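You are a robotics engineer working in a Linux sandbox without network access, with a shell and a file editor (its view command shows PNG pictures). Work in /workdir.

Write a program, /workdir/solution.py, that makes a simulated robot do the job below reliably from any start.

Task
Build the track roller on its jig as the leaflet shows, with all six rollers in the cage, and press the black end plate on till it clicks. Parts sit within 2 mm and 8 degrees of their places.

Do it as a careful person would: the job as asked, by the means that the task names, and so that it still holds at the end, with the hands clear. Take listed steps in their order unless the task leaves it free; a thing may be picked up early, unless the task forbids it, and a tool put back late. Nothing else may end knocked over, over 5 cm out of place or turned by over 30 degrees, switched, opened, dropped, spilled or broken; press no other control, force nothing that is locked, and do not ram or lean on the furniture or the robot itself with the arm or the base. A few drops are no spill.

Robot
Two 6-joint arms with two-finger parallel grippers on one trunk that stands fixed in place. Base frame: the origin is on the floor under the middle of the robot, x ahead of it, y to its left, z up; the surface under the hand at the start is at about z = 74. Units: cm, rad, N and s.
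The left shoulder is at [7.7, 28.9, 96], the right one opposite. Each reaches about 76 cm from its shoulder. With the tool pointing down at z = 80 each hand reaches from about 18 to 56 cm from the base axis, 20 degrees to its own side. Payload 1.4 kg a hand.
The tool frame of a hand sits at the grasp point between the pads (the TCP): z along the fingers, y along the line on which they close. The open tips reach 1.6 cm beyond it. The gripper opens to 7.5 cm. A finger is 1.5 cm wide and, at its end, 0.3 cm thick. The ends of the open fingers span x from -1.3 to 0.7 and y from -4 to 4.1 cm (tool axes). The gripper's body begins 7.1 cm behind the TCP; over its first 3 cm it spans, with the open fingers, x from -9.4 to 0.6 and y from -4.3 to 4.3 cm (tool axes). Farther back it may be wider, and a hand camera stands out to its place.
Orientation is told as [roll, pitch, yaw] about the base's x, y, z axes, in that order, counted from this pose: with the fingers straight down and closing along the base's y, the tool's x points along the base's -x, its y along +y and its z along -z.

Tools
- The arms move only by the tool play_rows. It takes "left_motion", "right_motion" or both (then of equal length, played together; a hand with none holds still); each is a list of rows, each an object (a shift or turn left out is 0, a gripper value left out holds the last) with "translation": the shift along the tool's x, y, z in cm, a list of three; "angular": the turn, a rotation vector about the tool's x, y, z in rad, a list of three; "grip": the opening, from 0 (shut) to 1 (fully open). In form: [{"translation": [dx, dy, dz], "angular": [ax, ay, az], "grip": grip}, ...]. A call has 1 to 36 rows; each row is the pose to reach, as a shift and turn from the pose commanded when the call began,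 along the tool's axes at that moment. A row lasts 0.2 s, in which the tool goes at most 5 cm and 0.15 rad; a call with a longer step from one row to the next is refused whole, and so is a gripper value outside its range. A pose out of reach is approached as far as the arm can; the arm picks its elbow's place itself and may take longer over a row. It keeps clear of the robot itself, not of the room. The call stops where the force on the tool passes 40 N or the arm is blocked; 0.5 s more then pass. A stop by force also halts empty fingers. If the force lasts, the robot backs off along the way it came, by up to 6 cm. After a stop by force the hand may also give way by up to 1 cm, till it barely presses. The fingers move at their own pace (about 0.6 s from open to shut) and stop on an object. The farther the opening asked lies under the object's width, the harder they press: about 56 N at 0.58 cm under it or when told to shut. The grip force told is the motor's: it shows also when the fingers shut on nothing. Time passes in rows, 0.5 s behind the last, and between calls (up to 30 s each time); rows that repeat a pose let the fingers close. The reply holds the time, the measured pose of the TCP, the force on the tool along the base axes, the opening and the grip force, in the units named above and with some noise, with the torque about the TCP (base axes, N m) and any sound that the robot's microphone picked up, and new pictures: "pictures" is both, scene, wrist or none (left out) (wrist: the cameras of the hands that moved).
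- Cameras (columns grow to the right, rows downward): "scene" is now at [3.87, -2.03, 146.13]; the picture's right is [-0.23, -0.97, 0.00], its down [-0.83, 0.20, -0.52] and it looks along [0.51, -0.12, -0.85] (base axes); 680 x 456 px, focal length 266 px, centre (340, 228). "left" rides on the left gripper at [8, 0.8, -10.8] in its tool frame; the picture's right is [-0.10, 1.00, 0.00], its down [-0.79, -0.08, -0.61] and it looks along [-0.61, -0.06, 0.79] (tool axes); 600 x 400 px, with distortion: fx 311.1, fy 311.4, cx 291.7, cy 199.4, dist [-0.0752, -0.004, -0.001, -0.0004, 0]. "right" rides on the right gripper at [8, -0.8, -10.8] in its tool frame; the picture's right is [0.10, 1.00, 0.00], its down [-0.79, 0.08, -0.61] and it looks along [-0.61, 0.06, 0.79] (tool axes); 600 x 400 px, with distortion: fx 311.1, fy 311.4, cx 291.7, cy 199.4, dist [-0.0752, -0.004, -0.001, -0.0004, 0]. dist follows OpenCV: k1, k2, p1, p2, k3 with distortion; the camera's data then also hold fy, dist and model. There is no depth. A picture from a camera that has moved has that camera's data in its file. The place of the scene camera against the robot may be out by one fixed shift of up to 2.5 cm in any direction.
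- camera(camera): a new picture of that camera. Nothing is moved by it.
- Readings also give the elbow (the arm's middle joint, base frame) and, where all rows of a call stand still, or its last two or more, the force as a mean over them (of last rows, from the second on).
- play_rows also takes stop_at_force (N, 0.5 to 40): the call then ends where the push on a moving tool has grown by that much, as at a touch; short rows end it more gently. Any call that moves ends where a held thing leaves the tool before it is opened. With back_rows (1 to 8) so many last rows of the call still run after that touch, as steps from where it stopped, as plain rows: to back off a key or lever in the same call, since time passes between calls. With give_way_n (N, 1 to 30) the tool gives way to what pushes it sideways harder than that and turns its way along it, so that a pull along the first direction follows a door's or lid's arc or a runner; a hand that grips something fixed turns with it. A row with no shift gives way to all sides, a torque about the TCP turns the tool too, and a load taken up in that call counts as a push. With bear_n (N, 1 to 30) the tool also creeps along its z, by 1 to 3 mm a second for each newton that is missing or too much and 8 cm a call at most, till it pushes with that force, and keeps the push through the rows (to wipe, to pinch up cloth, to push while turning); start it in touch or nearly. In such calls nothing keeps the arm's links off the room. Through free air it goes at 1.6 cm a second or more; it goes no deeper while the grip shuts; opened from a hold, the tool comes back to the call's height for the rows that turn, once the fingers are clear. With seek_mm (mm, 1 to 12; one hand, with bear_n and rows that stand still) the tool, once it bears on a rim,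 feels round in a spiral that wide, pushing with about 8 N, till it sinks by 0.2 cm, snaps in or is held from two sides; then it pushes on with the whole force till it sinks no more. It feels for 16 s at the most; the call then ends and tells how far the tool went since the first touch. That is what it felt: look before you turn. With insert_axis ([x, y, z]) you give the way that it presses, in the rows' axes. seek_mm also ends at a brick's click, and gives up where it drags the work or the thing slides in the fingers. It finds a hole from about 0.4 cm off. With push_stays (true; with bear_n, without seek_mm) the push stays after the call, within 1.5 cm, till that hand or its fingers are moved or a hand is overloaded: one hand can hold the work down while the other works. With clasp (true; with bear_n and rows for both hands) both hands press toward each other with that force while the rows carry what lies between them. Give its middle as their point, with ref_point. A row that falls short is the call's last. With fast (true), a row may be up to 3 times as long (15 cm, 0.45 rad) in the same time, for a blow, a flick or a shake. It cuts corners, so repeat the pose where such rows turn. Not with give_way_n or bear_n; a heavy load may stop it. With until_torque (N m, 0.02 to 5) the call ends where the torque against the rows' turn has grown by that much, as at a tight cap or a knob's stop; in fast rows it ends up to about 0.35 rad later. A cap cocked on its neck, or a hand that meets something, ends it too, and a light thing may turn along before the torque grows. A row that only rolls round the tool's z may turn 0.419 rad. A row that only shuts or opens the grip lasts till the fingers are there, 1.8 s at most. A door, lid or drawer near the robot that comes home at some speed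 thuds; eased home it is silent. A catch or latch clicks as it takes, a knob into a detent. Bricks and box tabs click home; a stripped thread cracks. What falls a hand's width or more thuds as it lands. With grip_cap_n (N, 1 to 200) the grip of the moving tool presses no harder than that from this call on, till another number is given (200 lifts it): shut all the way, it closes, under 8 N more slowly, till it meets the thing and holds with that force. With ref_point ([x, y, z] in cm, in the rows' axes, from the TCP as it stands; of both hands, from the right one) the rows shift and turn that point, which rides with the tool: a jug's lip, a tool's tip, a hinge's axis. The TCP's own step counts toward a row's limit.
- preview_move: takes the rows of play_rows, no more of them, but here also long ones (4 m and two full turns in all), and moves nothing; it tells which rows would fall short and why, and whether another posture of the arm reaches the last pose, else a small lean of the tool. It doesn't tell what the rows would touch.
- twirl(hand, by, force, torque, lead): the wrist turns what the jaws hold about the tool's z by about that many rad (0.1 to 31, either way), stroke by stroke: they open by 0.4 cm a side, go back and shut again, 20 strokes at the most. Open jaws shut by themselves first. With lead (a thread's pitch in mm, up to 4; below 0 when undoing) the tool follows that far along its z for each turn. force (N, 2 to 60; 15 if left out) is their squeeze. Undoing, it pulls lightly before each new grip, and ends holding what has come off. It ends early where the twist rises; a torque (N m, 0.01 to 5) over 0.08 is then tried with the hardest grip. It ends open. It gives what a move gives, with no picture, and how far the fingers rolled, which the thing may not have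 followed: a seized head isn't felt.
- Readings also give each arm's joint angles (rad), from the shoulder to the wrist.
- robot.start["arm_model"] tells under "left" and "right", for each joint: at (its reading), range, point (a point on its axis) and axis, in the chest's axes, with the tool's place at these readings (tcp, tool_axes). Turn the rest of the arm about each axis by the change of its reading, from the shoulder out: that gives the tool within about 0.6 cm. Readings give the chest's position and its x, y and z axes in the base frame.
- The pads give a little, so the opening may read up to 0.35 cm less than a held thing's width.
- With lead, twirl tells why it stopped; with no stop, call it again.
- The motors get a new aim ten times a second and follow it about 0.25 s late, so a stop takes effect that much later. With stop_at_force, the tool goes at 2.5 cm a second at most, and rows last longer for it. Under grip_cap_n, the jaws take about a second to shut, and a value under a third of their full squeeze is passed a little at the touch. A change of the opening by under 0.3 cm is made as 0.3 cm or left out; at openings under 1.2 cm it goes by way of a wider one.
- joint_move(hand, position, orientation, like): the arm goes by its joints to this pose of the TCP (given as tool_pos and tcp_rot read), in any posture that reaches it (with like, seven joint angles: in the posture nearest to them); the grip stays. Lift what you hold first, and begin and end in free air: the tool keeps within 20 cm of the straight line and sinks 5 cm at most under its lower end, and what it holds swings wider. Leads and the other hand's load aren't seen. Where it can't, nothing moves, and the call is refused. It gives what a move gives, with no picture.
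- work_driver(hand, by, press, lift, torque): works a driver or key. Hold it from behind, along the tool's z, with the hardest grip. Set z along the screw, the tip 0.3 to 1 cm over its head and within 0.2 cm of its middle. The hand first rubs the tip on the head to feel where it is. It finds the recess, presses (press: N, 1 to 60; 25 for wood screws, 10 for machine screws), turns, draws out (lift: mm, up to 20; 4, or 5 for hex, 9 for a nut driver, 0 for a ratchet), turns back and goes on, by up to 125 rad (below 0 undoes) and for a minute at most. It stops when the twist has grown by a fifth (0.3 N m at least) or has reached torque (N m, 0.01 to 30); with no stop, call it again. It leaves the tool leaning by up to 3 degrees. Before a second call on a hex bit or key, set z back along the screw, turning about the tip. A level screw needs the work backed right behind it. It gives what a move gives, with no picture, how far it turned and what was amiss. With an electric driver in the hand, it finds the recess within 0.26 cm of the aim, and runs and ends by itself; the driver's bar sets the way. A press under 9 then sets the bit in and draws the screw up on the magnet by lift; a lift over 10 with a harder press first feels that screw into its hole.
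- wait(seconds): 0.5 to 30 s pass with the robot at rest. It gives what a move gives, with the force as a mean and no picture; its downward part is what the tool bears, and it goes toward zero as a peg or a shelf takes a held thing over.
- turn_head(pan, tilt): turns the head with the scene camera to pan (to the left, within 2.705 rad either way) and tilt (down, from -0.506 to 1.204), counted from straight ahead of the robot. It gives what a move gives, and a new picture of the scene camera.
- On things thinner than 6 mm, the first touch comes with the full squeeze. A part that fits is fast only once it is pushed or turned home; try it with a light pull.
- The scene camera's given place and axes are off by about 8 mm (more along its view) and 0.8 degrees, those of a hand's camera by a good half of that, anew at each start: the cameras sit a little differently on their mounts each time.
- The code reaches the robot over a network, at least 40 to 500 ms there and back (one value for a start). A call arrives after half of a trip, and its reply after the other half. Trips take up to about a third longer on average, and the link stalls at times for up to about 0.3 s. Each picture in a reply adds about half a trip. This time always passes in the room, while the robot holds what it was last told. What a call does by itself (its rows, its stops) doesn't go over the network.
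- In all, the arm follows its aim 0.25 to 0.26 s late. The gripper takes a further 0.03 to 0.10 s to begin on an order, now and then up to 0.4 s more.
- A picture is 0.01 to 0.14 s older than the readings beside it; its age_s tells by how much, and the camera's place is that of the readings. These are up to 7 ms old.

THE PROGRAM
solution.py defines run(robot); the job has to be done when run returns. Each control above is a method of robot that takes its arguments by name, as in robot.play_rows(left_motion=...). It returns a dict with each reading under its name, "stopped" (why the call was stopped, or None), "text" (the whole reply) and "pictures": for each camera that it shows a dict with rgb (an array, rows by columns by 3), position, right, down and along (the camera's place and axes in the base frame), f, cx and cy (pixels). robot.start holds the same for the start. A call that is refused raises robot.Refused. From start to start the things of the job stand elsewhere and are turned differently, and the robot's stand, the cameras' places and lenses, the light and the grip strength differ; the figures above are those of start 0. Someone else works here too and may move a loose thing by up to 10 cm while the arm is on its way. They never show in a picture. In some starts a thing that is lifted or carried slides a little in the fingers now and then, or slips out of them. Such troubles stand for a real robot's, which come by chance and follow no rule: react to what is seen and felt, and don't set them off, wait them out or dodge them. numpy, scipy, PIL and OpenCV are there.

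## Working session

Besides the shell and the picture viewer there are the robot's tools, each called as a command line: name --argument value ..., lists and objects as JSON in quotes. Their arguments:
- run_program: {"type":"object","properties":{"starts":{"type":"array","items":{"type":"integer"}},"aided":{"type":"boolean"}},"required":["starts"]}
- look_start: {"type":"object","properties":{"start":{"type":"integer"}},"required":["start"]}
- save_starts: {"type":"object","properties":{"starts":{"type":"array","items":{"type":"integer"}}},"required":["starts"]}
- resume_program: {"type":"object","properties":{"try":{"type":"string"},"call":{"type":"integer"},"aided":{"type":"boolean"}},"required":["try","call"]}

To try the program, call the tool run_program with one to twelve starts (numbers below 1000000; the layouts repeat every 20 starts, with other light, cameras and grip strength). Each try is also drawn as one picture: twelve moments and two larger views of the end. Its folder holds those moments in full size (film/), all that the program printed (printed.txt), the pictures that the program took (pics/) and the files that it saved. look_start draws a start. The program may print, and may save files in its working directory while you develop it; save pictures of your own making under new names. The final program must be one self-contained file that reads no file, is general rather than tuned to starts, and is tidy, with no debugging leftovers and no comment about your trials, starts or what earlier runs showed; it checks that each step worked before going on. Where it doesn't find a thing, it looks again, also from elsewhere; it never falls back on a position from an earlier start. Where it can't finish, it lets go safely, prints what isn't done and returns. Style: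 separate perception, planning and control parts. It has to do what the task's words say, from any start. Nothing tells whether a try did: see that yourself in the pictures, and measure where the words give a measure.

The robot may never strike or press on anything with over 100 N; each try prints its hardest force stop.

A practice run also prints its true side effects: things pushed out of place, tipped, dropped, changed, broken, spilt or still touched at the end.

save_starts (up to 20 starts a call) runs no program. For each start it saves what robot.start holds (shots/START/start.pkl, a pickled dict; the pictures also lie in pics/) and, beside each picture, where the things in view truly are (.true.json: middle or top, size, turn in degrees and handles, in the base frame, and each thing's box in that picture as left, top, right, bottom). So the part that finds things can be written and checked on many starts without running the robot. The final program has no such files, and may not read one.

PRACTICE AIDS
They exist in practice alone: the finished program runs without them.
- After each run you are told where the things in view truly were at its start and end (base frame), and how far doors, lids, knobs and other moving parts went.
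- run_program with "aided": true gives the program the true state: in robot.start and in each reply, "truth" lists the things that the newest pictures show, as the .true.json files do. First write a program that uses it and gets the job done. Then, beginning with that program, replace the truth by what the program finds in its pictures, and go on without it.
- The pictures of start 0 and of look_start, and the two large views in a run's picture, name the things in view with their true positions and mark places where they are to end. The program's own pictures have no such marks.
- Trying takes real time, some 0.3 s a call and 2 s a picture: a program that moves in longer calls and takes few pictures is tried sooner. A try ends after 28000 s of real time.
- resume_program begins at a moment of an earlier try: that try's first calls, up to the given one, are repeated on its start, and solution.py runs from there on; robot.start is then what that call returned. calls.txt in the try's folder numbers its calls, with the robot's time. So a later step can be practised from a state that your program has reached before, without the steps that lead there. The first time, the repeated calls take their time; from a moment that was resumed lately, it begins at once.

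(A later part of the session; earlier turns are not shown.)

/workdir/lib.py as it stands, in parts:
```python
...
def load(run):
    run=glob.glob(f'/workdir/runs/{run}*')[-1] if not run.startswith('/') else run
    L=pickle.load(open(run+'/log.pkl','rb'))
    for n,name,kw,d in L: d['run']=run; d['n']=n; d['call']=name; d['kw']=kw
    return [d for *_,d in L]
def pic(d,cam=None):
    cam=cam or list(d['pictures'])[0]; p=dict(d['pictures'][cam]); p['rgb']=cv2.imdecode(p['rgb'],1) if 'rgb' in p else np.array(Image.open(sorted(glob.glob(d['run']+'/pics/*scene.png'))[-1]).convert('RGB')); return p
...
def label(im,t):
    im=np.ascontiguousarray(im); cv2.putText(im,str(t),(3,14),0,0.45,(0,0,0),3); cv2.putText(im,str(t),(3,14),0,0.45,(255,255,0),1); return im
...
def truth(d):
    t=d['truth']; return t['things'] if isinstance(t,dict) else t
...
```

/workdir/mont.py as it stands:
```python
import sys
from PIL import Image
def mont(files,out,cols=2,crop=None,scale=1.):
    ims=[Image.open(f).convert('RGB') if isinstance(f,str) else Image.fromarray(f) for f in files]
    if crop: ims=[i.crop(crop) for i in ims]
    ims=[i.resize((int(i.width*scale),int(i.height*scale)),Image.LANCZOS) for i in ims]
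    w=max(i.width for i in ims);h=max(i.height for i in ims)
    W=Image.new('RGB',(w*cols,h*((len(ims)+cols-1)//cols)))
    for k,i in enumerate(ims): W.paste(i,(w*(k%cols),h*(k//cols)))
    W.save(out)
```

```bash
cd /workdir; grep -vE '^[0-9]+ (jig|load|  off|  in|locate|gap|turned|work)' runs/038_start1330/dbg.txt | cut -c1-170 | head -90; cat strip.py; cat lib.py
```

```text
34 calibrated right 10 [0.4 0.4 0.4 0.4 0.4 0.1]
66 calibrated left 10 [0.4 0.5 0.4 0.3 0.2 0.1]
70 recognise roller [47.1 8.4 74.8] 1.00 [[0.59 [0.2 0.1 -0.8]]]
70 TAKE roller [47.1 8.5 74.8] left 1.70 [30.0 8.0] [320.0 8.0]
76   shut 1.05 [1.4 1.4 -0.4]
81   down [32.8 12.8 74.0] [-2.9 1.7 0.4]
88 recognise roller [39.9 4.0 74.8] 1.00 [[0.78 [0.0 -0.1 -0.8]]]
88 TAKE roller [39.9 3.9 74.8] left 1.40 [320.0 15.0] [340.0 15.0]
94   shut 1.05 [0.2 -0.2 -1.2]
99   down [40.8 19.2 74.0] [0.2 0.3 0.3]
106 recognise inner race [57.4 10.8 74.0] 0.98 [[1.00 [0.0 0.2 0.0]]]
106 TAKE inner race [57.4 11.0 74.0] left 1.60 [340.0 22.0] [330.0 22.0]
122   shut 2.00 [-0.6 0.0 -2.3]
125 STOPPED stopped in row 9 (left hand): the held thing left the tool; the commanded pose is now the measured one
125 MISHAP the inner race left the fingers
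156 rummage inner race 0.43 [6.2 1.4 2.2] 12.13
172 rummage inner race 0.42 [6.1 1.4 2.3] 11.14
181 RESCUE inner race left shut 5.10 [0.7 -0.4 1.1]
186   unload 1.15 [26.5 -12.8 76.8]
193 recognise inner race [26.5 -12.8 74.0] 1.00 [[1.00 [-0.2 0.0 0.0]]]
193 TAKE inner race [26.5 -12.8 74.0] left 1.30 [250.0 15.0] [300.0 15.0]
203   shut 2.02 [0.1 0.3 -1.3]
207 STOPPED stopped in row 4 (left hand): the held thing left the tool; the commanded pose is now the measured one
207 MISHAP the inner race left the fingers
238 rummage inner race 0.11 [0.0 0.1 2.5] 0.18
243 recognise inner race [44.4 7.3 74.8] 1.00 []
243 rummage inner race 0.07 [5.4 11.0 3.1] 52.04
260 rummage inner race 0.09 [6.2 12.1 3.0] 22.21
260 rummage inner race 0.02 [-8.4 5.7 2.8] 13.74
264 recognise inner race [20.3 -14.8 74.0] 0.89 [[0.43 [-1.2 1.0 0.0]]]
268 recognise inner race [18.1 -5.8 74.0] 0.79 [[0.43 [0.2 -1.0 0.0]]]
272 recognise inner race [18.3 -11.2 74.0] 0.75 [[0.58 [-0.2 -1.8 0.0]]]
276 recognise inner race [18.7 4.8 74.0] 0.84 [[0.89 [-0.4 1.8 0.0]]]
282 recognise inner race [18.3 7.4 74.0] 0.92 [[0.86 [0.0 1.4 0.0]]]
286 recognise inner race [18.3 10.6 74.0] 0.89 [[0.72 [0.0 0.8 0.0]]]
290 recognise inner race [18.3 13.8 74.0] 0.89 [[0.80 [0.0 0.0 0.0]]]
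294 recognise inner race [18.1 -1.4 74.0] 0.86 [[0.44 [0.2 1.8 0.0]]]
302 recognise inner race [20.9 -17.0 74.0] 0.84 []
306 recognise inner race [18.3 16.6 74.0] 0.83 [[0.77 [0.0 1.4 0.0]]]
310 recognise inner race [18.3 19.6 74.0] 0.82 [[0.77 [0.0 0.6 0.0]]]
314 recognise inner race [17.3 -12.6 74.0] 0.81 []
323 recognise inner race [20.8 0.6 74.0] 0.79 []
327 recognise inner race [18.2 2.8 74.0] 0.99 [[0.57 [0.0 1.8 0.0]]]
331 recognise inner race [18.3 29.6 74.0] 0.78 [[0.68 [0.0 -1.8 0.0]]]
335 recognise inner race [18.1 25.6 74.0] 0.95 [[0.72 [0.2 -0.6 0.0]]]
343 recognise inner race [18.1 -18.4 74.0] 0.85 [[0.76 [0.2 -1.0 0.0]]]
348 recognise inner race [18.3 -2.4 74.0] 0.93 []
353 recognise inner race [21.1 -6.2 74.0] 0.72 []
357 recognise inner race [18.0 10.4 74.0] 0.90 [[0.41 [0.2 0.6 0.0]]]
365 recognise inner race [18.1 3.4 74.0] 0.87 [[0.55 [0.2 1.8 0.0]]]
369 recognise inner race [18.1 16.4 74.0] 0.84 [[0.44 [0.4 -1.8 0.0]]]
373 recognise inner race [18.3 23.2 74.0] 0.88 [[0.74 [0.0 -0.2 0.0]]]
377 recognise inner race [18.1 -10.2 74.0] 0.83 []
385 recognise inner race [18.1 20.4 74.0] 0.81 []
390 recognise inner race [18.7 29.0 74.0] 0.82 []
396 recognise inner race [16.7 23.4 74.0] 0.67 []
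400 recognise inner race [18.1 12.4 74.0] 0.81 []
409 recognise inner race [21.1 12.0 74.0] 0.58 []
413 recognise inner race [16.1 28.4 74.0] 0.52 []
417 recognise inner race [18.9 31.4 74.0] 0.51 []
421 recognise inner race [18.5 26.0 74.0] 0.87 []
430 recognise inner race [18.7 18.2 74.0] 0.76 []
435 recognise inner race [56.6 37.8 74.0] 0.88 [[0.66 [-0.6 -0.2 0.0]]]
439 recognise inner race [18.3 -5.4 74.0] 0.73 []
443 recognise inner race [19.9 39.0 74.0] 0.82 []
451 recognise inner race [17.3 32.6 74.0] 0.66 [[0.67 [1.0 -1.4 0.0]]]
455 recognise inner race [18.3 31.2 74.0] 0.67 []
489 recognise inner race [20.5 -27.0 74.0] 0.75 []
522 recognise inner race [18.9 41.8 74.0] 0.70 []
526 recognise inner race [17.9 34.2 74.0] 0.80 [[0.66 [0.4 -1.8 0.0]]]
530 recognise inner race [18.7 13.6 74.0] 0.94 []
534 recognise inner race [18.3 -19.4 74.0] 0.76 []
538 recognise inner race [18.5 -15.4 74.0] 0.94 [[0.87 [-0.2 -1.8 0.0]]]
542 recognise inner race [18.3 -17.2 74.0] 0.87 []
546 recognise inner race [18.5 -13.0 74.0] 0.93 []
551 recognise inner race [18.1 3.4 74.0] 0.90 []
556 recognise inner race [21.1 -8.2 74.0] 0.81 []
560 recognise inner race [21.1 10.0 74.0] 0.56 []
564 recognise inner race [19.5 -20.4 74.0] 0.63 [[0.81 [-1.4 0.2 0.0]]]
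569 recognise inner race [18.1 10.2 74.0] 0.91 []
587 rummage inner race 0.11 [-0.0 0.1 2.5] 0.35
591 recognise inner race [44.4 7.3 74.8] 1.00 []
591 rummage inner race 0.10 [4.8 11.5 3.4] 41.87
609 rummage inner race 0.10 [5.9 13.1 2.7] 20.03
609 rummage inner race 0.02 [-8.4 5.6 3.1] 26.75
# usage: strip.py RUN first last step : thumbnails of an unaided run's pictures
from lib import *
import os
run=glob.glob('runs/%s*'%sys.argv[1])[-1]; a,b,st=map(int,sys.argv[2:5])
fs=sorted(glob.glob(run+'/pics/*.png'),key=lambda f:int(os.path.basename(f).split('_')[0])); fs=[f for f in fs if a<=int(os.path.basename(f).split('_')[0])<=b][::st]
mont([label(cv2.resize(np.array(Image.open(f).convert('RGB'))[:300,90:490],(220,165),interpolation=cv2.INTER_AREA),os.path.basename(f)[:-4]) for f in fs],'a.png',8)
import glob,pickle,json,sys,time
from PIL import Image
from mont import mont
for f in sorted(glob.glob('/workdir/src/*.py')): exec(compile(open(f).read(),f,'exec'))
np.set_printoptions(precision=3,suppress=True,linewidth=170)
def load(run):
    run=glob.glob(f'/workdir/runs/{run}*')[-1] if not run.startswith('/') else run
    L=pickle.load(open(run+'/log.pkl','rb'))
    for n,name,kw,d in L: d['run']=run; d['n']=n; d['call']=name; d['kw']=kw
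    return [d for *_,d in L]
def pic(d,cam=None):
    cam=cam or list(d['pictures'])[0]; p=dict(d['pictures'][cam]); p['rgb']=cv2.imdecode(p['rgb'],1) if 'rgb' in p else np.array(Image.open(sorted(glob.glob(d['run']+'/pics/*scene.png'))[-1]).convert('RGB')); return p
def grey(a,lo,hi): return np.repeat((255*ramp(a,lo,hi)).astype(np.uint8)[...,None],3,2)
def draw(rgb,uvs,box=None,sc=3,cols=((255,0,0),(0,255,0),(255,0,255),(0,255,255),(255,255,0)),gain=1,rad=16):
    x0,y0,x1,y1=[int(v) for v in (box if box is not None else (0,0,rgb.shape[1],rgb.shape[0]))]
    M=np.array([[sc,0,-sc*x0],[0,sc,-sc*y0]],float)
    im=cv2.warpAffine((255*(rgb/255.)**(1/gain)).astype(np.uint8),M,(int((x1-x0)*sc),int((y1-y0)*sc)),flags=cv2.INTER_CUBIC)
    for k,uv in enumerate(uvs):
        for u in np.reshape(uv,(-1,2)):
            if np.all(np.abs(u)<5000): cv2.circle(im,(int(round((u[0]-x0)*sc*16)),int(round((u[1]-y0)*sc*16))),rad,cols[k%len(cols)],-1,cv2.LINE_AA,4)
    return im
def label(im,t):
    im=np.ascontiguousarray(im); cv2.putText(im,str(t),(3,14),0,0.45,(0,0,0),3); cv2.putText(im,str(t),(3,14),0,0.45,(255,255,0),1); return im
RUNS=sorted(glob.glob('/workdir/runs/01[12]_*'))
def readq(K,d,side):
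    T=shift(d[side+'_tool_pos']); T[:3,:3]=Rotation.from_euler('xyz',d[side+'_tcp_rot']).as_matrix(); return K.angles(T@FINGERS_DOWN)
def truth(d):
    t=d['truth']; return t['things'] if isinstance(t,dict) else t
def hovers():
    CAL=pickle.load(open('/workdir/cal.pkl','rb'))
    for run in RUNS:
        L=load(run); b=[t for d in L if 'truth' in d for t in truth(d) if t['name']=='roller block'][0]
        J=upright(np.r_[b['centre'][:2],74],np.radians(b['yaw']+90))@shift([1.5,13.5,0])
        if run.endswith('103'): J=upright([33.8,-1.5,74])
        to=CAL[run]['jig']@invert(J)
        for d in L:
            if isinstance(d['tag'],tuple) and d['pictures']:
                side=list(d['pictures'])[0]; K=Kinematics(L[0],side); A=ArmModel(K,CAL[run][side][0]); A.errors=CAL[run][side][1]; q=readq(K,d,side); p=pic(d)
                ts=[t for t in truth(d) if t['name']==d['tag'][1] and apart(t['centre'],d['tag'][2])<0.5]
                if not ts: continue
                t=ts[0]; foot=carry(to,np.r_[t['centre'][:2],74.8 if t['foot_top_z'][0]>74.5 else 74])
                yield dict(run=run[-3:],side=side,p=p,view=View(p,A.camera(q)),tool=A.tool(q),name=t['name']+(' lying' if t['tilt']>45 else ''),foot=foot,yaw=np.radians(t['yaw'])+heading_of(to),jig=CAL[run]['jig'],n=d['n'])
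def dbg(*a,**k): pass
KINDS={k.name:k for k in PARTS+(FALLEN_ROLLER,)}
def state(name='st305.pkl',run='030*305'):
    s=pickle.load(open('/workdir/'+name,'rb')); B=Bench.__new__(Bench); B.__dict__.update(s['b']); B.grid=Grid((44,0),48,0.2); B.lost=None; B.refuted=[]
    B.loose=[Thing(KINDS[k],*r) for k,*r in s['loose']]; B.built=[Thing(KINDS[k],p,sure=True) for k,p in s['built']]
    st=pickle.load(open('/workdir/shots/0/start.pkl','rb')); M={}
    for side,(mt,e,o) in s['models'].items():
        M[side]=ArmModel(Kinematics(st,side),mt); M[side].errors=e; M[side].origin=o
    return B,Planner(B,M)
```

```bash
cd /workdir; grep -n "PLATFORM" src/*.py | head; python - <<'E'
from lib import *
L=load('038_start1330')
ims=[]
for d in L:
    if d['pictures'] and d['n'] in (list(range(215,240))+[264,282,290,302,310]):
        p=pic(d); ims.append(label(cv2.resize(p['rgb'],(450,300)),d['n']))
print(len(ims))
mont(ims,'a.png',3)
E
```

```text
src/c_jig.py:92:PLATFORM, PLATFORM_TOP = 16.0, 85.5
src/c_jig.py:119:    return beyond_box(points[..., ::2] - (0, PLATFORM_TOP - 2.75), (PLATFORM, 2.75))
src/e1_survey.py:151:        hidden = cells[..., 0] < PLATFORM + 6
src/e1_survey.py:174:        return (points[..., 0] > PLATFORM) & (ahead < 24) & (self.beyond_bay(points) < 10)
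src/f_plan.py:37:    low = spots[spots[..., 2] < PLATFORM_TOP + 0.5]
src/f_plan.py:38:    return float(np.max(PLATFORM + 2.3 - low[:, 0], initial=0))
src/f_plan.py:198:        fit = ((room > thing.kind.radius + 2.5) & (cells[..., 0] > PLATFORM + 10)
src/f_plan.py:315:        points[:, 0] = np.maximum(points[:, 0], PLATFORM + 5)
src/f_plan.py:367:        roof[model.on_base(tools, points)[..., 0].min(0) < PLATFORM + 1.9] = PLATFORM_TOP + 0.8
11
```

View /workdir/a.png

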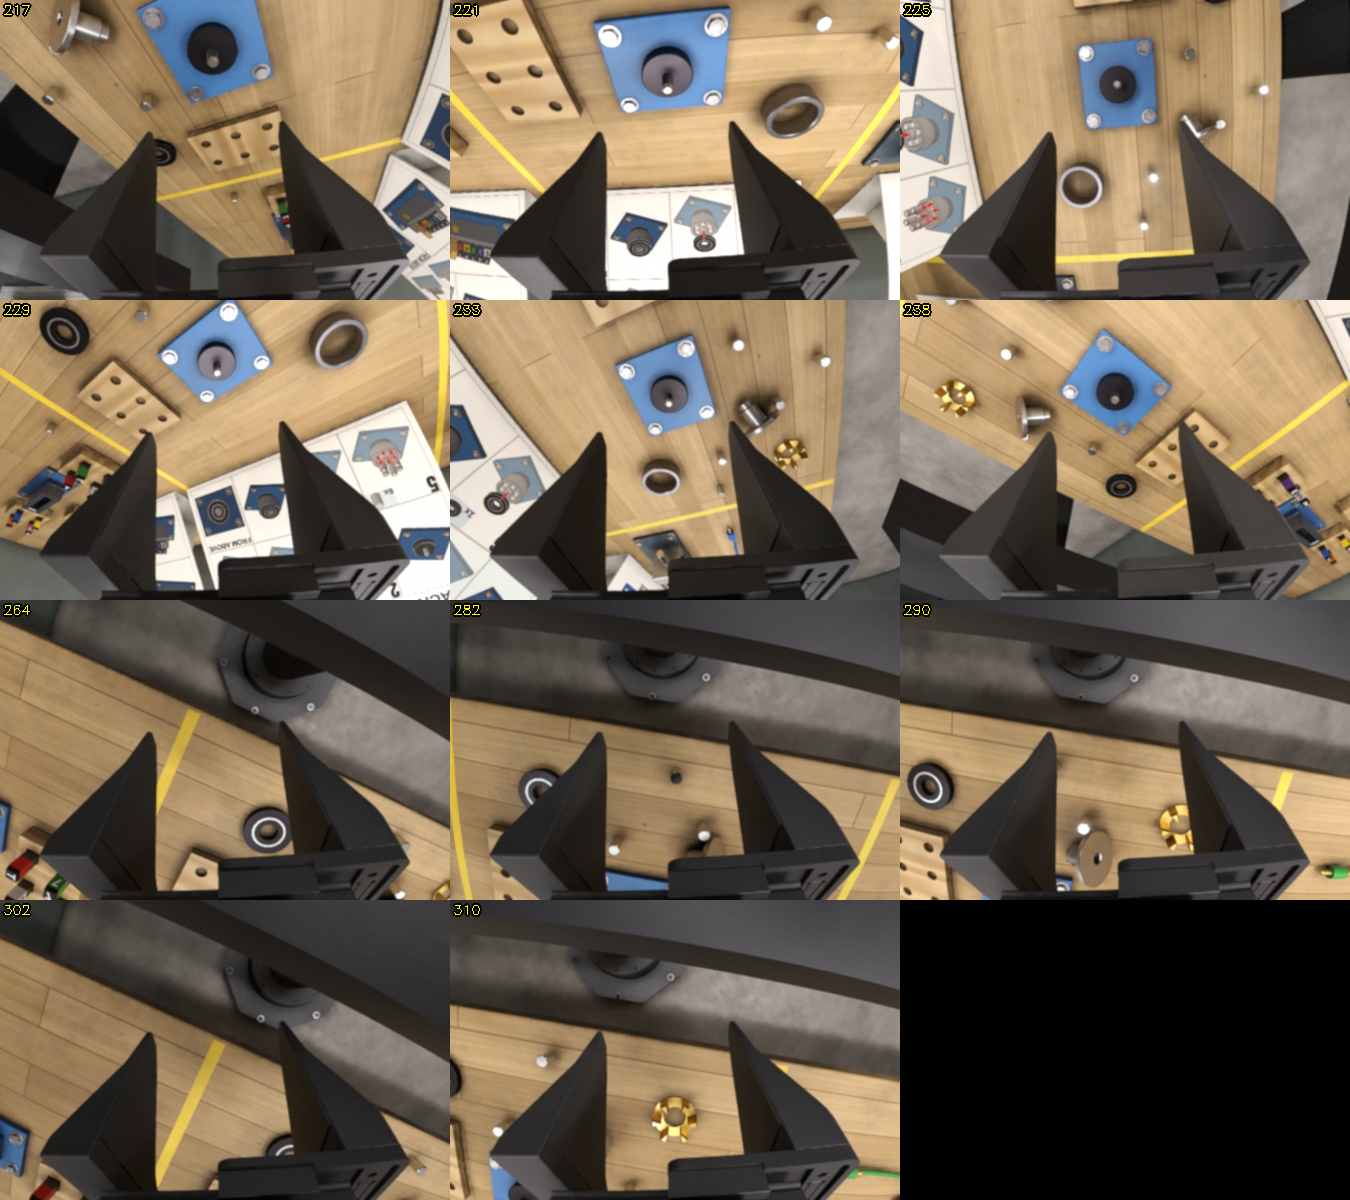

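```bash
cd /workdir; sed -n 1,140p src/b_view.py
```

```text
# ======================================================================================
# Perception: pictures
# ======================================================================================


def stated_pose(picture):
    """The camera's pose as the robot states it."""
    pose = shift(picture["position"])
    axes = np.c_[picture["right"], picture["down"], picture["along"]]
    pose[:3, :3] = Rotation.from_matrix(axes).as_matrix()
    return pose


def wood_among(red, blue):
    """Which pixels show wood: the warmest colour, but for tape and brass, that is common."""
    warmth = np.log((red + 1) / (blue + 1))
    lit = (red > 45) & (warmth < 1.0)
    if lit.sum() < 50:
        return red >= 0
    warmest = np.percentile(warmth[lit], 95)
    return lit & (np.abs(warmth - warmest + 0.07) < 0.13)


class View:
    """A picture and its camera, with the colours measured against the bench's wood.

    light: brightness, 1 on wood. cool: blue beyond the wood's share, 0 on wood in any
    shade, above 0 on steel, paper and the jig, below 0 on brass and tape. hue: the like,
    but regardless of brightness. green: beyond the wood's share. The blockers tell what
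    stands in the camera's way.
    """

    def __init__(self, picture, pose, blockers=()):
        self.pose, self.blockers = pose, list(blockers)
        self.focal = np.array([picture["f"], picture.get("fy", picture["f"])], float)
        self.centre = np.array([picture["cx"], picture["cy"]], float) - 0.5
        self.lens = np.array(picture.get("dist", np.zeros(5)), float)
        rgb = np.asarray(picture["rgb"], np.float32)
        self.size = np.array(rgb.shape[1::-1])
        red, green, blue = rgb[::3, ::3].reshape(-1, 3).T
        wood = wood_among(red, blue)
        share = float(np.median(blue[wood] / (red[wood] + 1)))
        level = float(np.median(red[wood])) + 1
        self.light = rgb.sum(-1) / (float(np.median((red + green + blue)[wood])) + 1)
        green = np.log((rgb[..., 1] + 12) / np.sqrt((rgb[..., 0] + 12) * (rgb[..., 2] + 12)))
        self.green = green - np.median(green[::3, ::3].ravel()[wood])
        self.cool = (rgb[..., 2] - share * rgb[..., 0]) / level
        self.hue = np.log((rgb[..., 2] + 12 * share) / (share * (rgb[..., 0] + 12)))

    @property
    def eye(self):
        return self.pose[:3, 3]

    @cached_property
    def steel(self):
        grey = ramp(-np.abs(ndimage.uniform_filter(self.green, 3) + 0.06), -0.3, -0.2)
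        return ramp(self.hue, 0.15, 0.35) * ramp(-self.hue, -1.0, -0.85) * grey

    @cached_property
    def mirror(self):
        """Steel, also where it mirrors something black."""
        return np.maximum(self.steel, ramp(-self.light, -0.32, -0.2))

    @cached_property
    def brass(self):
        return ramp(-self.hue, 0.1, 0.3)

    @cached_property
    def foreign(self):
        """Neither wood nor yellow tape."""
        return ramp(self.hue, 0.18, 0.35)

    @cached_property
    def shade(self):
        return -np.log(np.clip(self.light, 0.1, 1.3))

    @cached_property
    def unblocked(self):
        """1 at the pixels that no blocker close to the camera covers."""
        spots = np.stack(np.meshgrid(*(np.arange(2, size, 4) for size in self.size)), -1)
        rays = np.dstack([(spots - self.centre) / self.focal, np.ones(spots.shape[:2])])
        points = carry(self.pose, rays[..., None, :] * np.arange(5, 15, 0.25)[:, None])
        covered = np.zeros(spots.shape[:2], bool)
        for contains in self.blockers:
            covered |= contains(points).any(-1)
        clear = ~ndimage.binary_dilation(covered, iterations=2)
        return cv2.resize(clear.astype(np.float32), tuple(self.size.tolist()))

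    def pixels(self, points):
        local = (np.asarray(points, float) - self.eye) @ self.pose[:3, :3]
        x, y = (local[..., i] / np.maximum(local[..., 2], 1e-3) for i in (0, 1))
        k1, k2, p1, p2, k3 = self.lens
        r2 = np.minimum(x * x + y * y, 2.5)
        gain = 1 + r2 * (k1 + r2 * (k2 + r2 * k3))
        bent = (x * gain + 2 * p1 * x * y + p2 * (r2 + 2 * x * x),
                y * gain + 2 * p2 * x * y + p1 * (r2 + 2 * y * y))
        return np.stack(bent, -1) * self.focal + self.centre

    def shows(self, pixels, border=3):
        return np.all((pixels >= border) & (pixels <= self.size - 1 - border), axis=-1)

    @staticmethod
    def sample(channel, pixels, smooth=cv2.INTER_LINEAR):
        spots = np.clip(pixels, -1e3, 1e4).astype(np.float32).reshape(-1, 2)
        count = len(spots)
        spots = np.resize(spots, (count // 1024 + 1, 1024, 2))
        values = cv2.remap(channel, spots, None, smooth, borderMode=cv2.BORDER_REPLICATE)
        return values.ravel()[:count].reshape(pixels.shape[:-1])


class Grid:
    """A square of cells on the bench."""

    def __init__(self, middle, reach, cell):
        self.cell = cell
        steps = np.arange(-round(reach / cell), round(reach / cell) + 1) * cell
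        self.corner = np.asarray(middle, float)[:2] + steps[0]
        self.xy = np.stack(np.meshgrid(steps, steps, indexing="ij"), -1) + np.asarray(middle)[:2]

    def points(self, z):
        return np.dstack([self.xy, np.full(self.xy.shape[:2], z)])

    def lookup(self, values, points):
        index = np.rint((np.asarray(points)[..., :2] - self.corner) / self.cell).astype(int)
        index = np.clip(index, 0, len(values) - 1)
        return values[index[..., 0], index[..., 1]]

    def mean_over(self, values, shape, reach):
        """For each cell, the mean of values over shape(x, y), laid around that cell."""
        offsets = Grid((0, 0), reach, self.cell).xy
        kernel = shape(offsets[..., 0], offsets[..., 1]).astype(np.float32)
        return cv2.filter2D(values.astype(np.float32), -1, kernel / kernel.sum())


def ramp(values, low, high):
    """0 up to low, 1 from high on."""
    return np.clip((values - low) / (high - low), 0, 1)
```

```bash
cd /workdir; for f in runs/0{2,3}*/dbg.txt; do grep -E 'rummage|RESCUE' $f | grep -B1 RESCUE | grep -v '^--' | grep rummage | sed "s|^|$(dirname $f | sed 's|runs/||') |"; done | cut -c1-110 | grep -v roller; echo; sed -n 140,297p src/b_view.py | grep -n "def \|class "; sed -n 85,205p src/c_jig.py
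```

```text
027_start240 239 rummage cage 0.43 [[0.43 [3.9 4.6 1.3] 164.27]]
027_start240 366 rummage tyre 0.30 [[0.30 [-0.5 1.0 4.1] 33.94]]
027_start240 2556 rummage end plate 0.59 [[0.59 [-0.0 -6.9 0.8] 10.16]]
027_start241 157 rummage inner race 0.47 [[0.47 [-6.0 -0.3 2.3] 11.68]]
027_start241 273 rummage cage 0.52 [[0.52 [8.4 -1.3 0.9] 177.61]]
027_start241 400 rummage tyre 0.28 [[0.28 [1.0 0.8 4.3] 36.05]]
027_start241 845 rummage end plate 0.16 [[0.16 [0.8 4.2 3.0] 57.79]]
027_start246 131 rummage inner race 0.31 [[0.31 [1.3 0.3 4.8] 40.17]]
027_start249 162 rummage inner race 0.15 [[0.15 [-9.2 -1.2 1.5] 118.54]]
027_start249 282 rummage cage 0.33 [[0.33 [-3.7 -8.5 1.7] 16.92]]
027_start249 396 rummage tyre 0.32 [[0.32 [0.6 -0.9 4.3] 30.43]]
027_start249 1095 rummage end plate 0.36 [[0.36 [-0.8 -0.2 5.8] 13.49]]
027_start255 137 rummage inner race 0.28 [[0.28 [3.3 0.0 3.7] 36.25]]
027_start255 263 rummage cage 0.46 [[0.46 [-4.0 -4.9 1.3] 165.13]]
029_start240 408 rummage tyre 0.28 [-0.5 1.0 4.1] 29.86
029_start240 991 rummage end plate 0.61 [1.4 -5.9 1.1] 17.98
029_start245 134 rummage inner race 0.11 [1.0 -7.7 1.6] 121.61
029_start245 249 rummage cage 0.45 [-5.2 -6.5 1.6] 160.04
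029_start246 130 rummage inner race 0.33 [2.8 -0.2 3.8] 44.01
029_start246 323 rummage tyre 0.35 [-0.6 -0.3 4.4] 21.82
029_start246 631 rummage end plate 0.61 [-4.8 -2.7 1.3] 18.73
029_start255 137 rummage inner race 0.45 [6.3 0.3 2.4] 11.38
029_start255 462 rummage tyre 0.32 [-0.3 1.2 4.3] 30.55
029_start255 1314 rummage end plate 0.49 [7.8 2.4 0.3] 178.74
038_start1330 172 rummage inner race 0.42 [6.1 1.4 2.3] 11.14

14:def edge_rows(points, along, across, channel, sense):
19:def line_edge(start, end, across, channel, sense, count):
24:def ring_edge(eye, radius, z, side, channel, sense, count=48, middle=(0, 0, 0)):
33:def wall_edges(eye, radius, low, high, channel, sense, count=6):
41:def tubes(pose, shape):
45:    def contains(points):
53:def in_sight(view, points, blockers):
66:class Fit:
73:class OutlineFitter:
76:    def __init__(self, view, outline, body=(), blockers=()):
81:    def lay_out(self, pose):
93:    def values(self, rows, pixels, smooth=cv2.INTER_LINEAR):
102:    def search(self, pose, reach, heights):
118:    def find_edges(self, rows, pixels, normals, window):
134:    def refine(self, pose, guess, spread, windows):
156:    def fit(self, guess, spread, reach=0.0, heights=(0.0,), windows=(4, 3, 2, 2)):
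# ======================================================================================
# Perception: the robot itself
# ======================================================================================

TIP = 1.6
TIP_FRONT, TIP_BACK = 0.6, -0.5
FULL_OPENING = 7.5
PLATFORM, PLATFORM_TOP = 16.0, 85.5


def finger_back(z):
    """The x of a finger's slanted edge."""
    return np.interp(z, [-4.7, -3.8, -2.7, TIP], [-9.4, -6.45, -4.95, TIP_BACK])


def finger_thickness(z):
    return np.interp(z, [-6.0, -2.0, TIP], [2.6, 1.0, 0.3])


def hand_blocker(tool, width, margin=0.15):
    """Tells of points whether they lie in the hand."""
    to_local = invert(tool)

    def contains(points):
        x, y, z = np.moveaxis(carry(to_local, points), -1, 0)
        depth = np.abs(y) - width / 2
        finger = ((z < TIP + margin) & (x > finger_back(z) - 1.5 * margin) & (depth > -margin)
                  & (depth < finger_thickness(z) + margin))
        return (x < TIP_FRONT + margin) & (finger | (z < -5.2) & (np.abs(y) < 7))
    return contains


def off_platform(points):
    """How far points of the base frame keep from the slab that carries the arms."""
    return beyond_box(points[..., ::2] - (0, PLATFORM_TOP - 2.75), (PLATFORM, 2.75))


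def fingers_outline(_eye):
    edges = []
    for out in (Y, -Y):
        front, back = (x * X + out * FULL_OPENING / 2 + TIP * Z for x in (TIP_FRONT, TIP_BACK))
        corner = front + 0.3 * out
        edges += [line_edge(front, back, -out, LIGHT, 1, 8),
                  line_edge(back, back + [-2.3, 0, -2.23] + 0.075 * out, -out, LIGHT, 1, 8),
                  line_edge(front + 0.07 * out, corner - 0.07 * out, X, LIGHT, 1, 5),
                  line_edge(corner, corner + 0.27 * out - 1.5 * Z, out, LIGHT, 1, 10)]
    return np.vstack(edges)


def find_fingers(pictures, mount):
    """The camera's true pose on the tool, from pictures of the open fingers, or None."""
    blend = dict(pictures[0], rgb=np.mean([picture["rgb"] for picture in pictures], axis=0))
    fit = OutlineFitter(View(blend, mount), fingers_outline).fit(
        np.eye(4), [0.5, 0.5, 0.5, 0.005, 0.005, 0.005], 1.6, np.arange(-1.2, 1.3, 0.3),
        (4, 3, 2, 2, 2))
    return invert(fit.pose) @ mount if fit.support > 0.7 else None


class ArmModel:
    """Where a tool truly is at given motor angles, as learned from sights of the jig.

    The errors are, in order: joint offsets (6), joint sag under gravity (6), a shift of
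    the arm's base (3), and a turn of the camera on its mount about the fingertips (3).
    origin: where the base frame lies in the room, going by the tool's readings.
    """

    USUAL = np.r_[np.zeros(9), 0.009, 0.006, np.zeros(7)]
    SPREAD = np.r_[0.02, 0.015, 0.02, 0.045, 0.035, 0.045, 1e-4, 0.001, 0.002, 0.005, 0.007, 1e-4,
                   1.8, 1.5, 0.5, 0.005, 0.005, 0.005]
    PLAY = np.diag(np.square([0.07, 0.07, 0.04, 0.004, 0.004, 0.004]))

    def __init__(self, kin, mount):
        self.kin, self.bare_mount = kin, mount
        self.errors = self.USUAL.copy()
        self.sights, self.origin = [], np.zeros(3)

    def mount(self, errors=None):
        twist = (self.errors if errors is None else errors)[15:]
        return swivel(TIP * Z, nudge(np.r_[0, 0, 0, twist])) @ self.bare_mount

    def bend(self, angles, errors, torques=None):
        torques = self.kin.weight_torques(angles) if torques is None else torques
        return errors[:6] + errors[6:12] * torques

    def tool(self, angles):
        return shift(self.errors[12:15]) @ self.kin.tool(angles + self.bend(angles, self.errors))

    def camera(self, angles):
        return self.tool(angles) @ self.mount()

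    def angles(self, tool):
        """The motor angles that truly put the tool at the given pose(s)."""
        true = self.kin.angles(shift(-self.errors[12:15]) @ tool)
        return true - self.bend(true - self.errors[:6], self.errors)

    def in_platform(self, points):
        return off_platform(points - self.origin) < 0.2

    def on_base(self, tools, points):
        """Where points that ride with the tool poses are in the base frame: truly, and as
        the motors reckon."""
        return np.stack([carried(tools, points) - self.origin,
                         carried(self.kin.tool(self.angles(tools)), points)])

    def learn(self, angles, jig, fit):
        """Takes in that the camera, posed by this model, saw the jig as fit says."""
        weight = np.linalg.cholesky(np.linalg.inv(fit.doubt + self.PLAY)).T
        self.sights.append((angles, invert(self.camera(angles)) @ fit.pose, weight))
        angles, seen, weights = (np.array(column) for column in zip(*self.sights))
        torques = self.kin.weight_torques(angles)

        def misfit(scaled):
            errors = self.USUAL + scaled * self.SPREAD
            tools = self.kin.tool(angles + self.bend(angles, errors, torques))
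            off = invert(jig) @ shift(errors[12:15]) @ tools @ self.mount(errors) @ seen
            steps = np.c_[place_of(off), Rotation.from_matrix(off[:, :3, :3]).as_rotvec()]
            return np.r_[np.einsum("nij,nj->ni", weights, steps).ravel(), scaled]
        best = least_squares(misfit, (self.errors - self.USUAL) / self.SPREAD, loss="soft_l1",
                             f_scale=2.5)
        self.errors = self.USUAL + best.x * self.SPREAD
        self.origin = place_of(self.tool(angles) - self.kin.tool(angles)).mean(0)
```

```bash
cd /workdir; python - <<'E'
from lib import *
L=load('038_start1330')
for d in L:
    if d['pictures'] and 205<d['n']<300 and 'truth' in d:
        for t in truth(d):
            if t['name']=='inner race': print(d['n'],d['t'],np.round(t['centre'],2),t.get('tilt'),t.get('yaw'))
    if 'search' in d and d['n']>205: print('search',d['n'],d['search']['point'],d['search']['reach'],len(d['search']['poses']))
E
cat t48.py | head -40
```

```text
search 238 [44.404  7.239 74.   ] 11 4
search 260 [49.774 18.261 77.134] 1.2 4
search 587 [44.404  7.239 74.   ] 11 4
search 609 [49.186 18.734 77.367] 1.2 4
# usage: t48.py run n... : whole pictures
from lib import *
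L=load(sys.argv[1]); ims=[]
for n in sys.argv[2:]:
    d=[d for d in L if d['n']<=int(n) and d['pictures']][-1]; ims.append(label(pic(d)['rgb'].copy(),d['n']))
mont(ims,'a.png',2)
```

```bash
cd /workdir; python - <<'E'
from lib import *
L=load('038_start1330')
for d in L:
    if 205<d['n']<300 and d.get('truth') and d['pictures']:
        print(d['n'],d['t'],[(t['name'],np.round(t['centre'],1).tolist(),t.get('tilt'),t.get('yaw')) for t in truth(d) if 'race' in t['name']])
E
grep -l "Rummage(" t*.py
```

```text
212 616.4 [('flanged inner race', [35.0, 14.6, 75.6], 119, -122.0)]
217 633.0 [('flanged inner race', [35.0, 14.6, 75.6], 119, -122.0)]
221 646.1 [('flanged inner race', [35.0, 14.6, 75.6], 119, -122.0)]
225 657.1 [('flanged inner race', [35.0, 14.6, 75.6], 119, -122.0)]
229 669.4 [('flanged inner race', [35.0, 14.6, 75.6], 119, -122.0)]
233 682.0 [('flanged inner race', [35.0, 14.6, 75.6], 119, -122.0)]
238 700.4 [('flanged inner race', [35.0, 14.6, 75.6], 119, -122.0)]
243 735.8 [('flanged inner race', [35.0, 14.6, 75.6], 119, -122.0)]
247 759.9 [('flanged inner race', [35.0, 14.6, 75.6], 119, -122.0)]
252 776.0 [('flanged inner race', [35.0, 14.6, 75.6], 119, -122.0)]
256 787.2 [('flanged inner race', [35.0, 14.6, 75.6], 119, -122.0)]
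260 798.4 [('flanged inner race', [35.0, 14.6, 75.6], 119, -122.0)]
264 839.2 [('flanged inner race', [35.0, 14.6, 75.6], 119, -122.0)]
268 848.1 [('flanged inner race', [35.0, 14.6, 75.6], 119, -122.0)]
272 857.1 [('flanged inner race', [35.0, 14.6, 75.6], 119, -122.0)]
276 867.1 [('flanged inner race', [35.0, 14.6, 75.6], 119, -122.0)]
278 874.8 [('flanged inner race', [35.0, 14.6, 75.6], 119, -122.0)]
282 888.1 [('flanged inner race', [35.0, 14.6, 75.6], 119, -122.0)]
286 897.1 [('flanged inner race', [35.0, 14.6, 75.6], 119, -122.0)]
290 906.0 [('flanged inner race', [35.0, 14.6, 75.6], 119, -122.0)]
294 915.8 [('flanged inner race', [35.0, 14.6, 75.6], 119, -122.0)]
298 925.9 [('flanged inner race', [35.0, 14.6, 75.6], 119, -122.0)]
t46.py
t52.py
```

```bash
cd /workdir; cat t52.py; cat t46.py | head -30; sed -n 1,209p src/g_arm.py
```

```text
# rerun logged searches with the present Rummage: t52.py run [n ...]
from lib import *
NAMES={'inner race':'flanged inner race','cage':'brass cage','tyre':'steel tyre','roller':'bearing roller','end plate':'black end plate'}
KIND={k.name:k for k in PARTS}
def cases(pat,ns=None):
    for r in sorted(glob.glob(f'/workdir/runs/{pat}*')):
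        L=load(r); b=[t for d in L if 'truth' in d for t in truth(d) if t['name']=='roller block'][0]
        for i,d in enumerate(L):
            if 'search' in d and (not ns or d['n'] in ns):
                S=d['search']; ds=[e for e in L[:i+1] if 'pose' in e and e['pictures']][-len(S['poses']):]
                yield r[-3:],d['n'],S,ds,b
def job(c):
    r,n,S,ds,b=c; kind=KIND[S['kind']]; B=Bench.__new__(Bench); B.jig=S['jig']; B.built=[Thing(KIND[k],p) for k,p in S['built']]
    Bk=upright(np.r_[b['centre'][:2],74],np.radians(b['yaw']+90)); to=B.jig@invert(Bk@shift([1.5,13.5,0])); B.block=S.get('block',to@Bk)
    vs=[]
    for d,p in zip(ds,S['poses']):
        v=View(pic(d),d['pose'],[hand_blocker(d['tool'],d['width']+0.1)]); v.unblocked; v.pose=p; vs.append(v)
    T=[(carry(to,t['centre']),t['tilt']) for d in ds for t in truth(d) if t['name']==NAMES[kind.name]] or [(0*Z,0)]
    R=Rummage(vs,B,kind); out=[]; t=time.time()
    for k in range(1 if S['reach']<2 else int(os.environ.get('K',2))):
        o=R.best(S['point'],S['reach']); e,tt=min([(np.linalg.norm(o.middle-p),tt) for p,tt in T])
        out.append('%.2f %s e%.1f t%.0f/%d'%(o.score,np.round(o.middle-B.axis,1),e,np.degrees(lean_of(o.pose)),tt))
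        if e<0.5: break
    return f"{r} {n} {kind.name} {S['reach']} {time.time()-t:.0f}s "+' | '.join(out)
import os
if __name__=='__main__':
    from multiprocessing import Pool
    with Pool() as p:
        for l in p.imap(job,list(cases(sys.argv[1],[int(a) for a in sys.argv[2:]]))): print(l,flush=True)
from t41 import *
KIND={k.name:k for k in PARTS}
def views_of(c):
    vs=[]
    for d in c['ds']:
        v=View(pic(d),d['pose'],[hand_blocker(d['tool'],d['width']+0.1)]); v.unblocked; v.pose=d['insp']['tied']; v.rgb=pic(d)['rgb']; vs.append(v)
    return vs
def truths(c):
    J=c['ds'][0]['insp']['jig']; T=[t for e in c['ds'] for t in truth(e)]
    b=[t for t in T if t['name']=='roller block'][0]
    to=J@invert(upright(np.r_[b['centre'][:2],74],np.radians(b['yaw']+90))@shift([1.5,13.5,0]))
    return [(carry(to,t['centre']),t['tilt']) for t in T if t['name']==NAMES[c['kind']]]
def bench_of(c):
    I=c['ds'][0]['insp']; B=Bench.__new__(Bench); B.jig=I['jig']; B.built=[Thing(KIND[n],p) for n,p in I['built']]; return B
def job(c):
    kind=KIND[c['kind']]; B=bench_of(c); t=time.time(); T=truths(c)
    out=Rummage(views_of(c),B,kind).search(B.axis,7 if kind is ROLLER else 11); t=time.time()-t
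    def f(o):
        e,tt=min([(np.linalg.norm(o.middle-p),tt) for p,tt in T]); return '%.2f e%.1f t%.0f/%d'%(o.score,e,np.degrees(lean_of(o.pose)),tt)
    return f"{c['run'][-3:]} {c['n']} {c['kind']} {t:.0f}s "+' | '.join(f(o) for o in out[:3])
if __name__=='__main__':
    from multiprocessing import Pool
    with Pool() as p: print('\n'.join(p.map(job,list(cases(sys.argv[1])),1)))


# ======================================================================================
# Control: moving the arms
# ======================================================================================


class Mishap(Exception):
    """A step went wrong in a way that another attempt may mend."""


class Arm:
    """Moves one arm along joint paths and makes up for the friction in its joints.

    Each joint is commanded ahead by what it trails, and exact poses are always entered
    from the same side. What is left of the error goes into the believed command.
    """

    TRAIL = np.array([0.004, 0.020, 0.010, 0.008, 0.010, 0.014])
    SIDEWAYS = np.array([1.0, 0, 0, 0, 1.0, 1.0])
    WIND_UP = 0.018
    ROWS_A_CALL = 36

    def __init__(self, robot, side):
        self.robot, self.side = robot, side
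        self.kin = Kinematics(robot.start, side)
        self.grip, self.clicks = 1.0, 0
        self.read(robot.start)
        self.forget_command()

    def read(self, reply):
        tool = shift(reply[self.side + "_tool_pos"])
        tool[:3, :3] = Rotation.from_euler("xyz", reply[self.side + "_tcp_rot"]).as_matrix()
        self.angles = self.kin.angles(tool @ FINGERS_DOWN)
        self.width = float(reply[self.side + "_width"])
        self.clicks += any(sound in str(reply.get("heard")) for sound in ("snap", "click"))
        self.reply = reply

    def forget_command(self):
        """After a stop the command is unknown: take it to be where the arm is."""
        self.command, self.goal = self.angles.copy(), self.angles.copy()
        self.course = np.zeros(6)

    def send(self, steps, **options):
        rows = [{"translation": step[:3].tolist(), "angular": step[3:].tolist(), "grip": self.grip}
                for step in steps]
        try:
            self.read(self.robot.play_rows(**{self.side + "_motion": rows}, **options))
        except self.robot.Refused as refusal:
            self.forget_command()
            raise Mishap(f"a move was refused: {refusal}") from refusal

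    def press(self, force, back):
        """Bears along the fingers till something clicks, then eases the command back till
        the tool has come away by back."""
        clicks = self.clicks
        for _ in range(2):
            self.send(np.zeros((25, 6)), bear_n=force)
            dbg('  bear', self.reply[self.side + '_contact_force'], self.reply[self.side + '_tool_pos'], self.reply.get('heard')) #dbg
            if self.clicks > clicks or self.reply["stopped"]:
                break
        pressed = self.kin.tool(self.angles)
        for _ in range(24):
            self.send(np.outer([0.4, 0.8, 1.2], np.r_[-Z, 0, 0, 0]))
            if step_between(pressed, self.kin.tool(self.angles))[2] < -back:
                break
        dbg('  back', self.reply[self.side + '_contact_force'], self.reply[self.side + '_tool_pos']) #dbg
        self.forget_command()

    def play(self, commands, **options):
        """Plays rows of joint commands. Tells whether they ran to their end."""
        commands = [row for start, end in zip([self.command] + commands, commands)
                    for row in self.rows_between(start, end, 4.4, 0.135)]
        for first in range(0, len(commands), self.ROWS_A_CALL):
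            part = commands[first:first + self.ROWS_A_CALL]
            start = self.kin.tool(self.command)
            steps = [step_between(start, pose) for pose in self.kin.tool(np.array(part))]
            self.send(steps, **options)
            self.command = np.array(part[-1])
            short = ("out of reach" in self.reply["text"]
                     and np.abs(self.angles - self.command).max() > 0.06)
            if self.reply["stopped"] or short:
                self.forget_command()
                return False
        return True

    def rows_between(self, start, end, pace, swing=0.075):
        """Joint rows from start to end, with at most pace cm and swing rad in each."""
        step = step_between(self.kin.tool(start), self.kin.tool(end))
        count = max(np.linalg.norm(step[:3]) / pace, np.linalg.norm(step[3:]) / swing,
                    np.abs(end - start).max() / swing)
        return list(np.linspace(start, end, int(count) + 2)[1:])

    def follow(self, rows, learn=0.0, **options):
        """Goes through joint rows, and makes up for that share of the error at the end."""
        commands, run = [], np.zeros(6)
        for row in rows:
            move = row - self.goal
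            course = np.where(np.abs(move) > 4e-4, np.sign(move), self.course)
            run = np.where(course == self.course, run, 0) + np.abs(move)
            self.goal, self.course = row, course
            commands.append(row + course * self.TRAIL)
        if not self.play(commands + commands[-1:], **options):
            return False
        self.command = self.command + np.where(run > 0.012, self.angles - self.goal, 0) * learn
        return True


class Hand:
    """An arm together with its model: it goes to true poses, grips and looks."""

    def __init__(self, robot, side):
        self.robot, self.side, self.arm = robot, side, Arm(robot, side)
        stated = stated_pose(robot.start["pictures"][side])
        self.model = ArmModel(self.arm.kin, invert(self.arm.kin.tool(self.arm.angles)) @ stated)
        self.rest = np.array([0.95 if side == "left" else -0.95, -0.15, 1.55, 1.6, 0, 0])
        self.load, self.errand = None, self.tool

    @property
    def tool(self):
        return self.model.tool(self.arm.angles)

    @property
    def aim(self):
        return self.model.tool(self.arm.goal)

    def angles(self, tools):
        return np.clip(self.model.angles(tools), *(self.arm.kin.limits + [0.005, -0.005]).T)

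    def picture(self):
        self.arm.play([self.arm.command], pictures="wrist")
        return self.arm.reply["pictures"][self.side], self.arm.angles, self.arm.width

    def view(self, picture=None):
        picture, angles, width = picture or self.picture()
        dbg(pose=self.model.camera(angles), tool=self.model.tool(angles), width=width, load=self.load and (self.load.kind.name, self.load.pose)) #dbg
        return View(picture, self.model.camera(angles),
                    [hand_blocker(self.model.tool(angles), width + 0.1), self.model.in_platform])

    @property
    def holds(self):
        return self.load is not None and self.arm.width > self.load.kind.grip_width - 0.6

    @property
    def carried(self):
        """The held part, where it now is in the room."""
        return Thing(self.load.kind, self.tool @ self.load.pose)

    def follow(self, rows, learn=1.0, **options):
        self.errand = self.model.tool(rows[-1])
        ran = self.arm.follow(rows, learn, **options)
        if self.load and not self.holds:
            raise Mishap(f"the {self.load.kind.name} left the fingers")
        if not ran:
            reason = self.arm.reply["stopped"] or "out of reach"
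            raise Mishap(f"the {self.side} arm was stopped: {reason}")

    def line(self, start, end, pace):
        """Joint rows along the straight line between two sets of angles."""
        first = self.model.tool(start)
        step = step_between(first, self.model.tool(end))
        shares = np.linspace(0, 1, int(np.linalg.norm(step[:3]) / pace) + 2)[1:]
        rows = self.angles(np.array([first @ nudge(share * step) for share in shares]))
        rows += np.outer(shares, end - rows[-1]) + np.outer(1 - shares, start - self.angles(first))
        return list(np.where(Arm.SIDEWAYS, start + np.outer(shares, end - start), rows))

    def above(self, angles, height=RISE):
        """The angles that lift the tool by height, slanting away from the platform if that
        is close. But for this, the joints that move the tool sideways stay as they are."""
        lifted = shift(height * Z) @ self.model.tool(angles)
        out = min(stand_off(self.model, lifted, skin(self.arm.width, self.load)), height)
        return self.angles(shift(out * X) @ lifted) + Arm.SIDEWAYS * (angles - self.angles(lifted))

    def rise(self, height):
        self.follow(self.line(self.arm.goal, self.above(self.arm.goal, max(height, 0)), 0.6), 0.0)

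    def stroke(self, tool, pace=0.35, slant=0 * Z):
        """Goes down to a pose. The joints that move the tool sideways are left alone, but for
        making up the level offset slant."""
        end = self.angles(tool)
        end = np.where(Arm.SIDEWAYS, self.arm.goal + end - self.angles(shift(slant) @ tool), end)
        self.follow(self.line(self.arm.goal, end, pace), 0.0)

    def enter(self, tool, learn=1.0):
        """Comes down to a nearby pose, with each joint arriving from its usual side."""
        end = self.angles(tool)
        top, wind_up = self.above(end), Arm.SIDEWAYS * Arm.WIND_UP
        below = place_of(tool)[2] + RISE - place_of(self.aim)[2]
        start = self.above(self.arm.goal, max(below - 1, 0))
        self.follow(self.line(self.arm.goal, start, 0.8)
                    + self.arm.rows_between(start, top - wind_up, 1.0)
                    + [top - share * wind_up for share in (1, 0.6, 0.25, 0)]
                    + self.line(top, end, 0.4), learn)

    def settle(self, tool, tolerance=0.05):
        """Enters a pose over again until the motors read that the fingertips are there."""
        for attempt in range(5):
            self.enter(tool, 0.5 if attempt else 1.0)
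            off = apart(carry(self.tool, TIP * Z), carry(tool, TIP * Z))
            if off < tolerance * (1 + attempt / 3):
                return

    def open(self, opening):
        self.load = None
        self.move_fingers(opening)

    def move_fingers(self, opening):
        self.arm.grip = opening / FULL_OPENING
        self.arm.play([self.arm.command] * 3)
```

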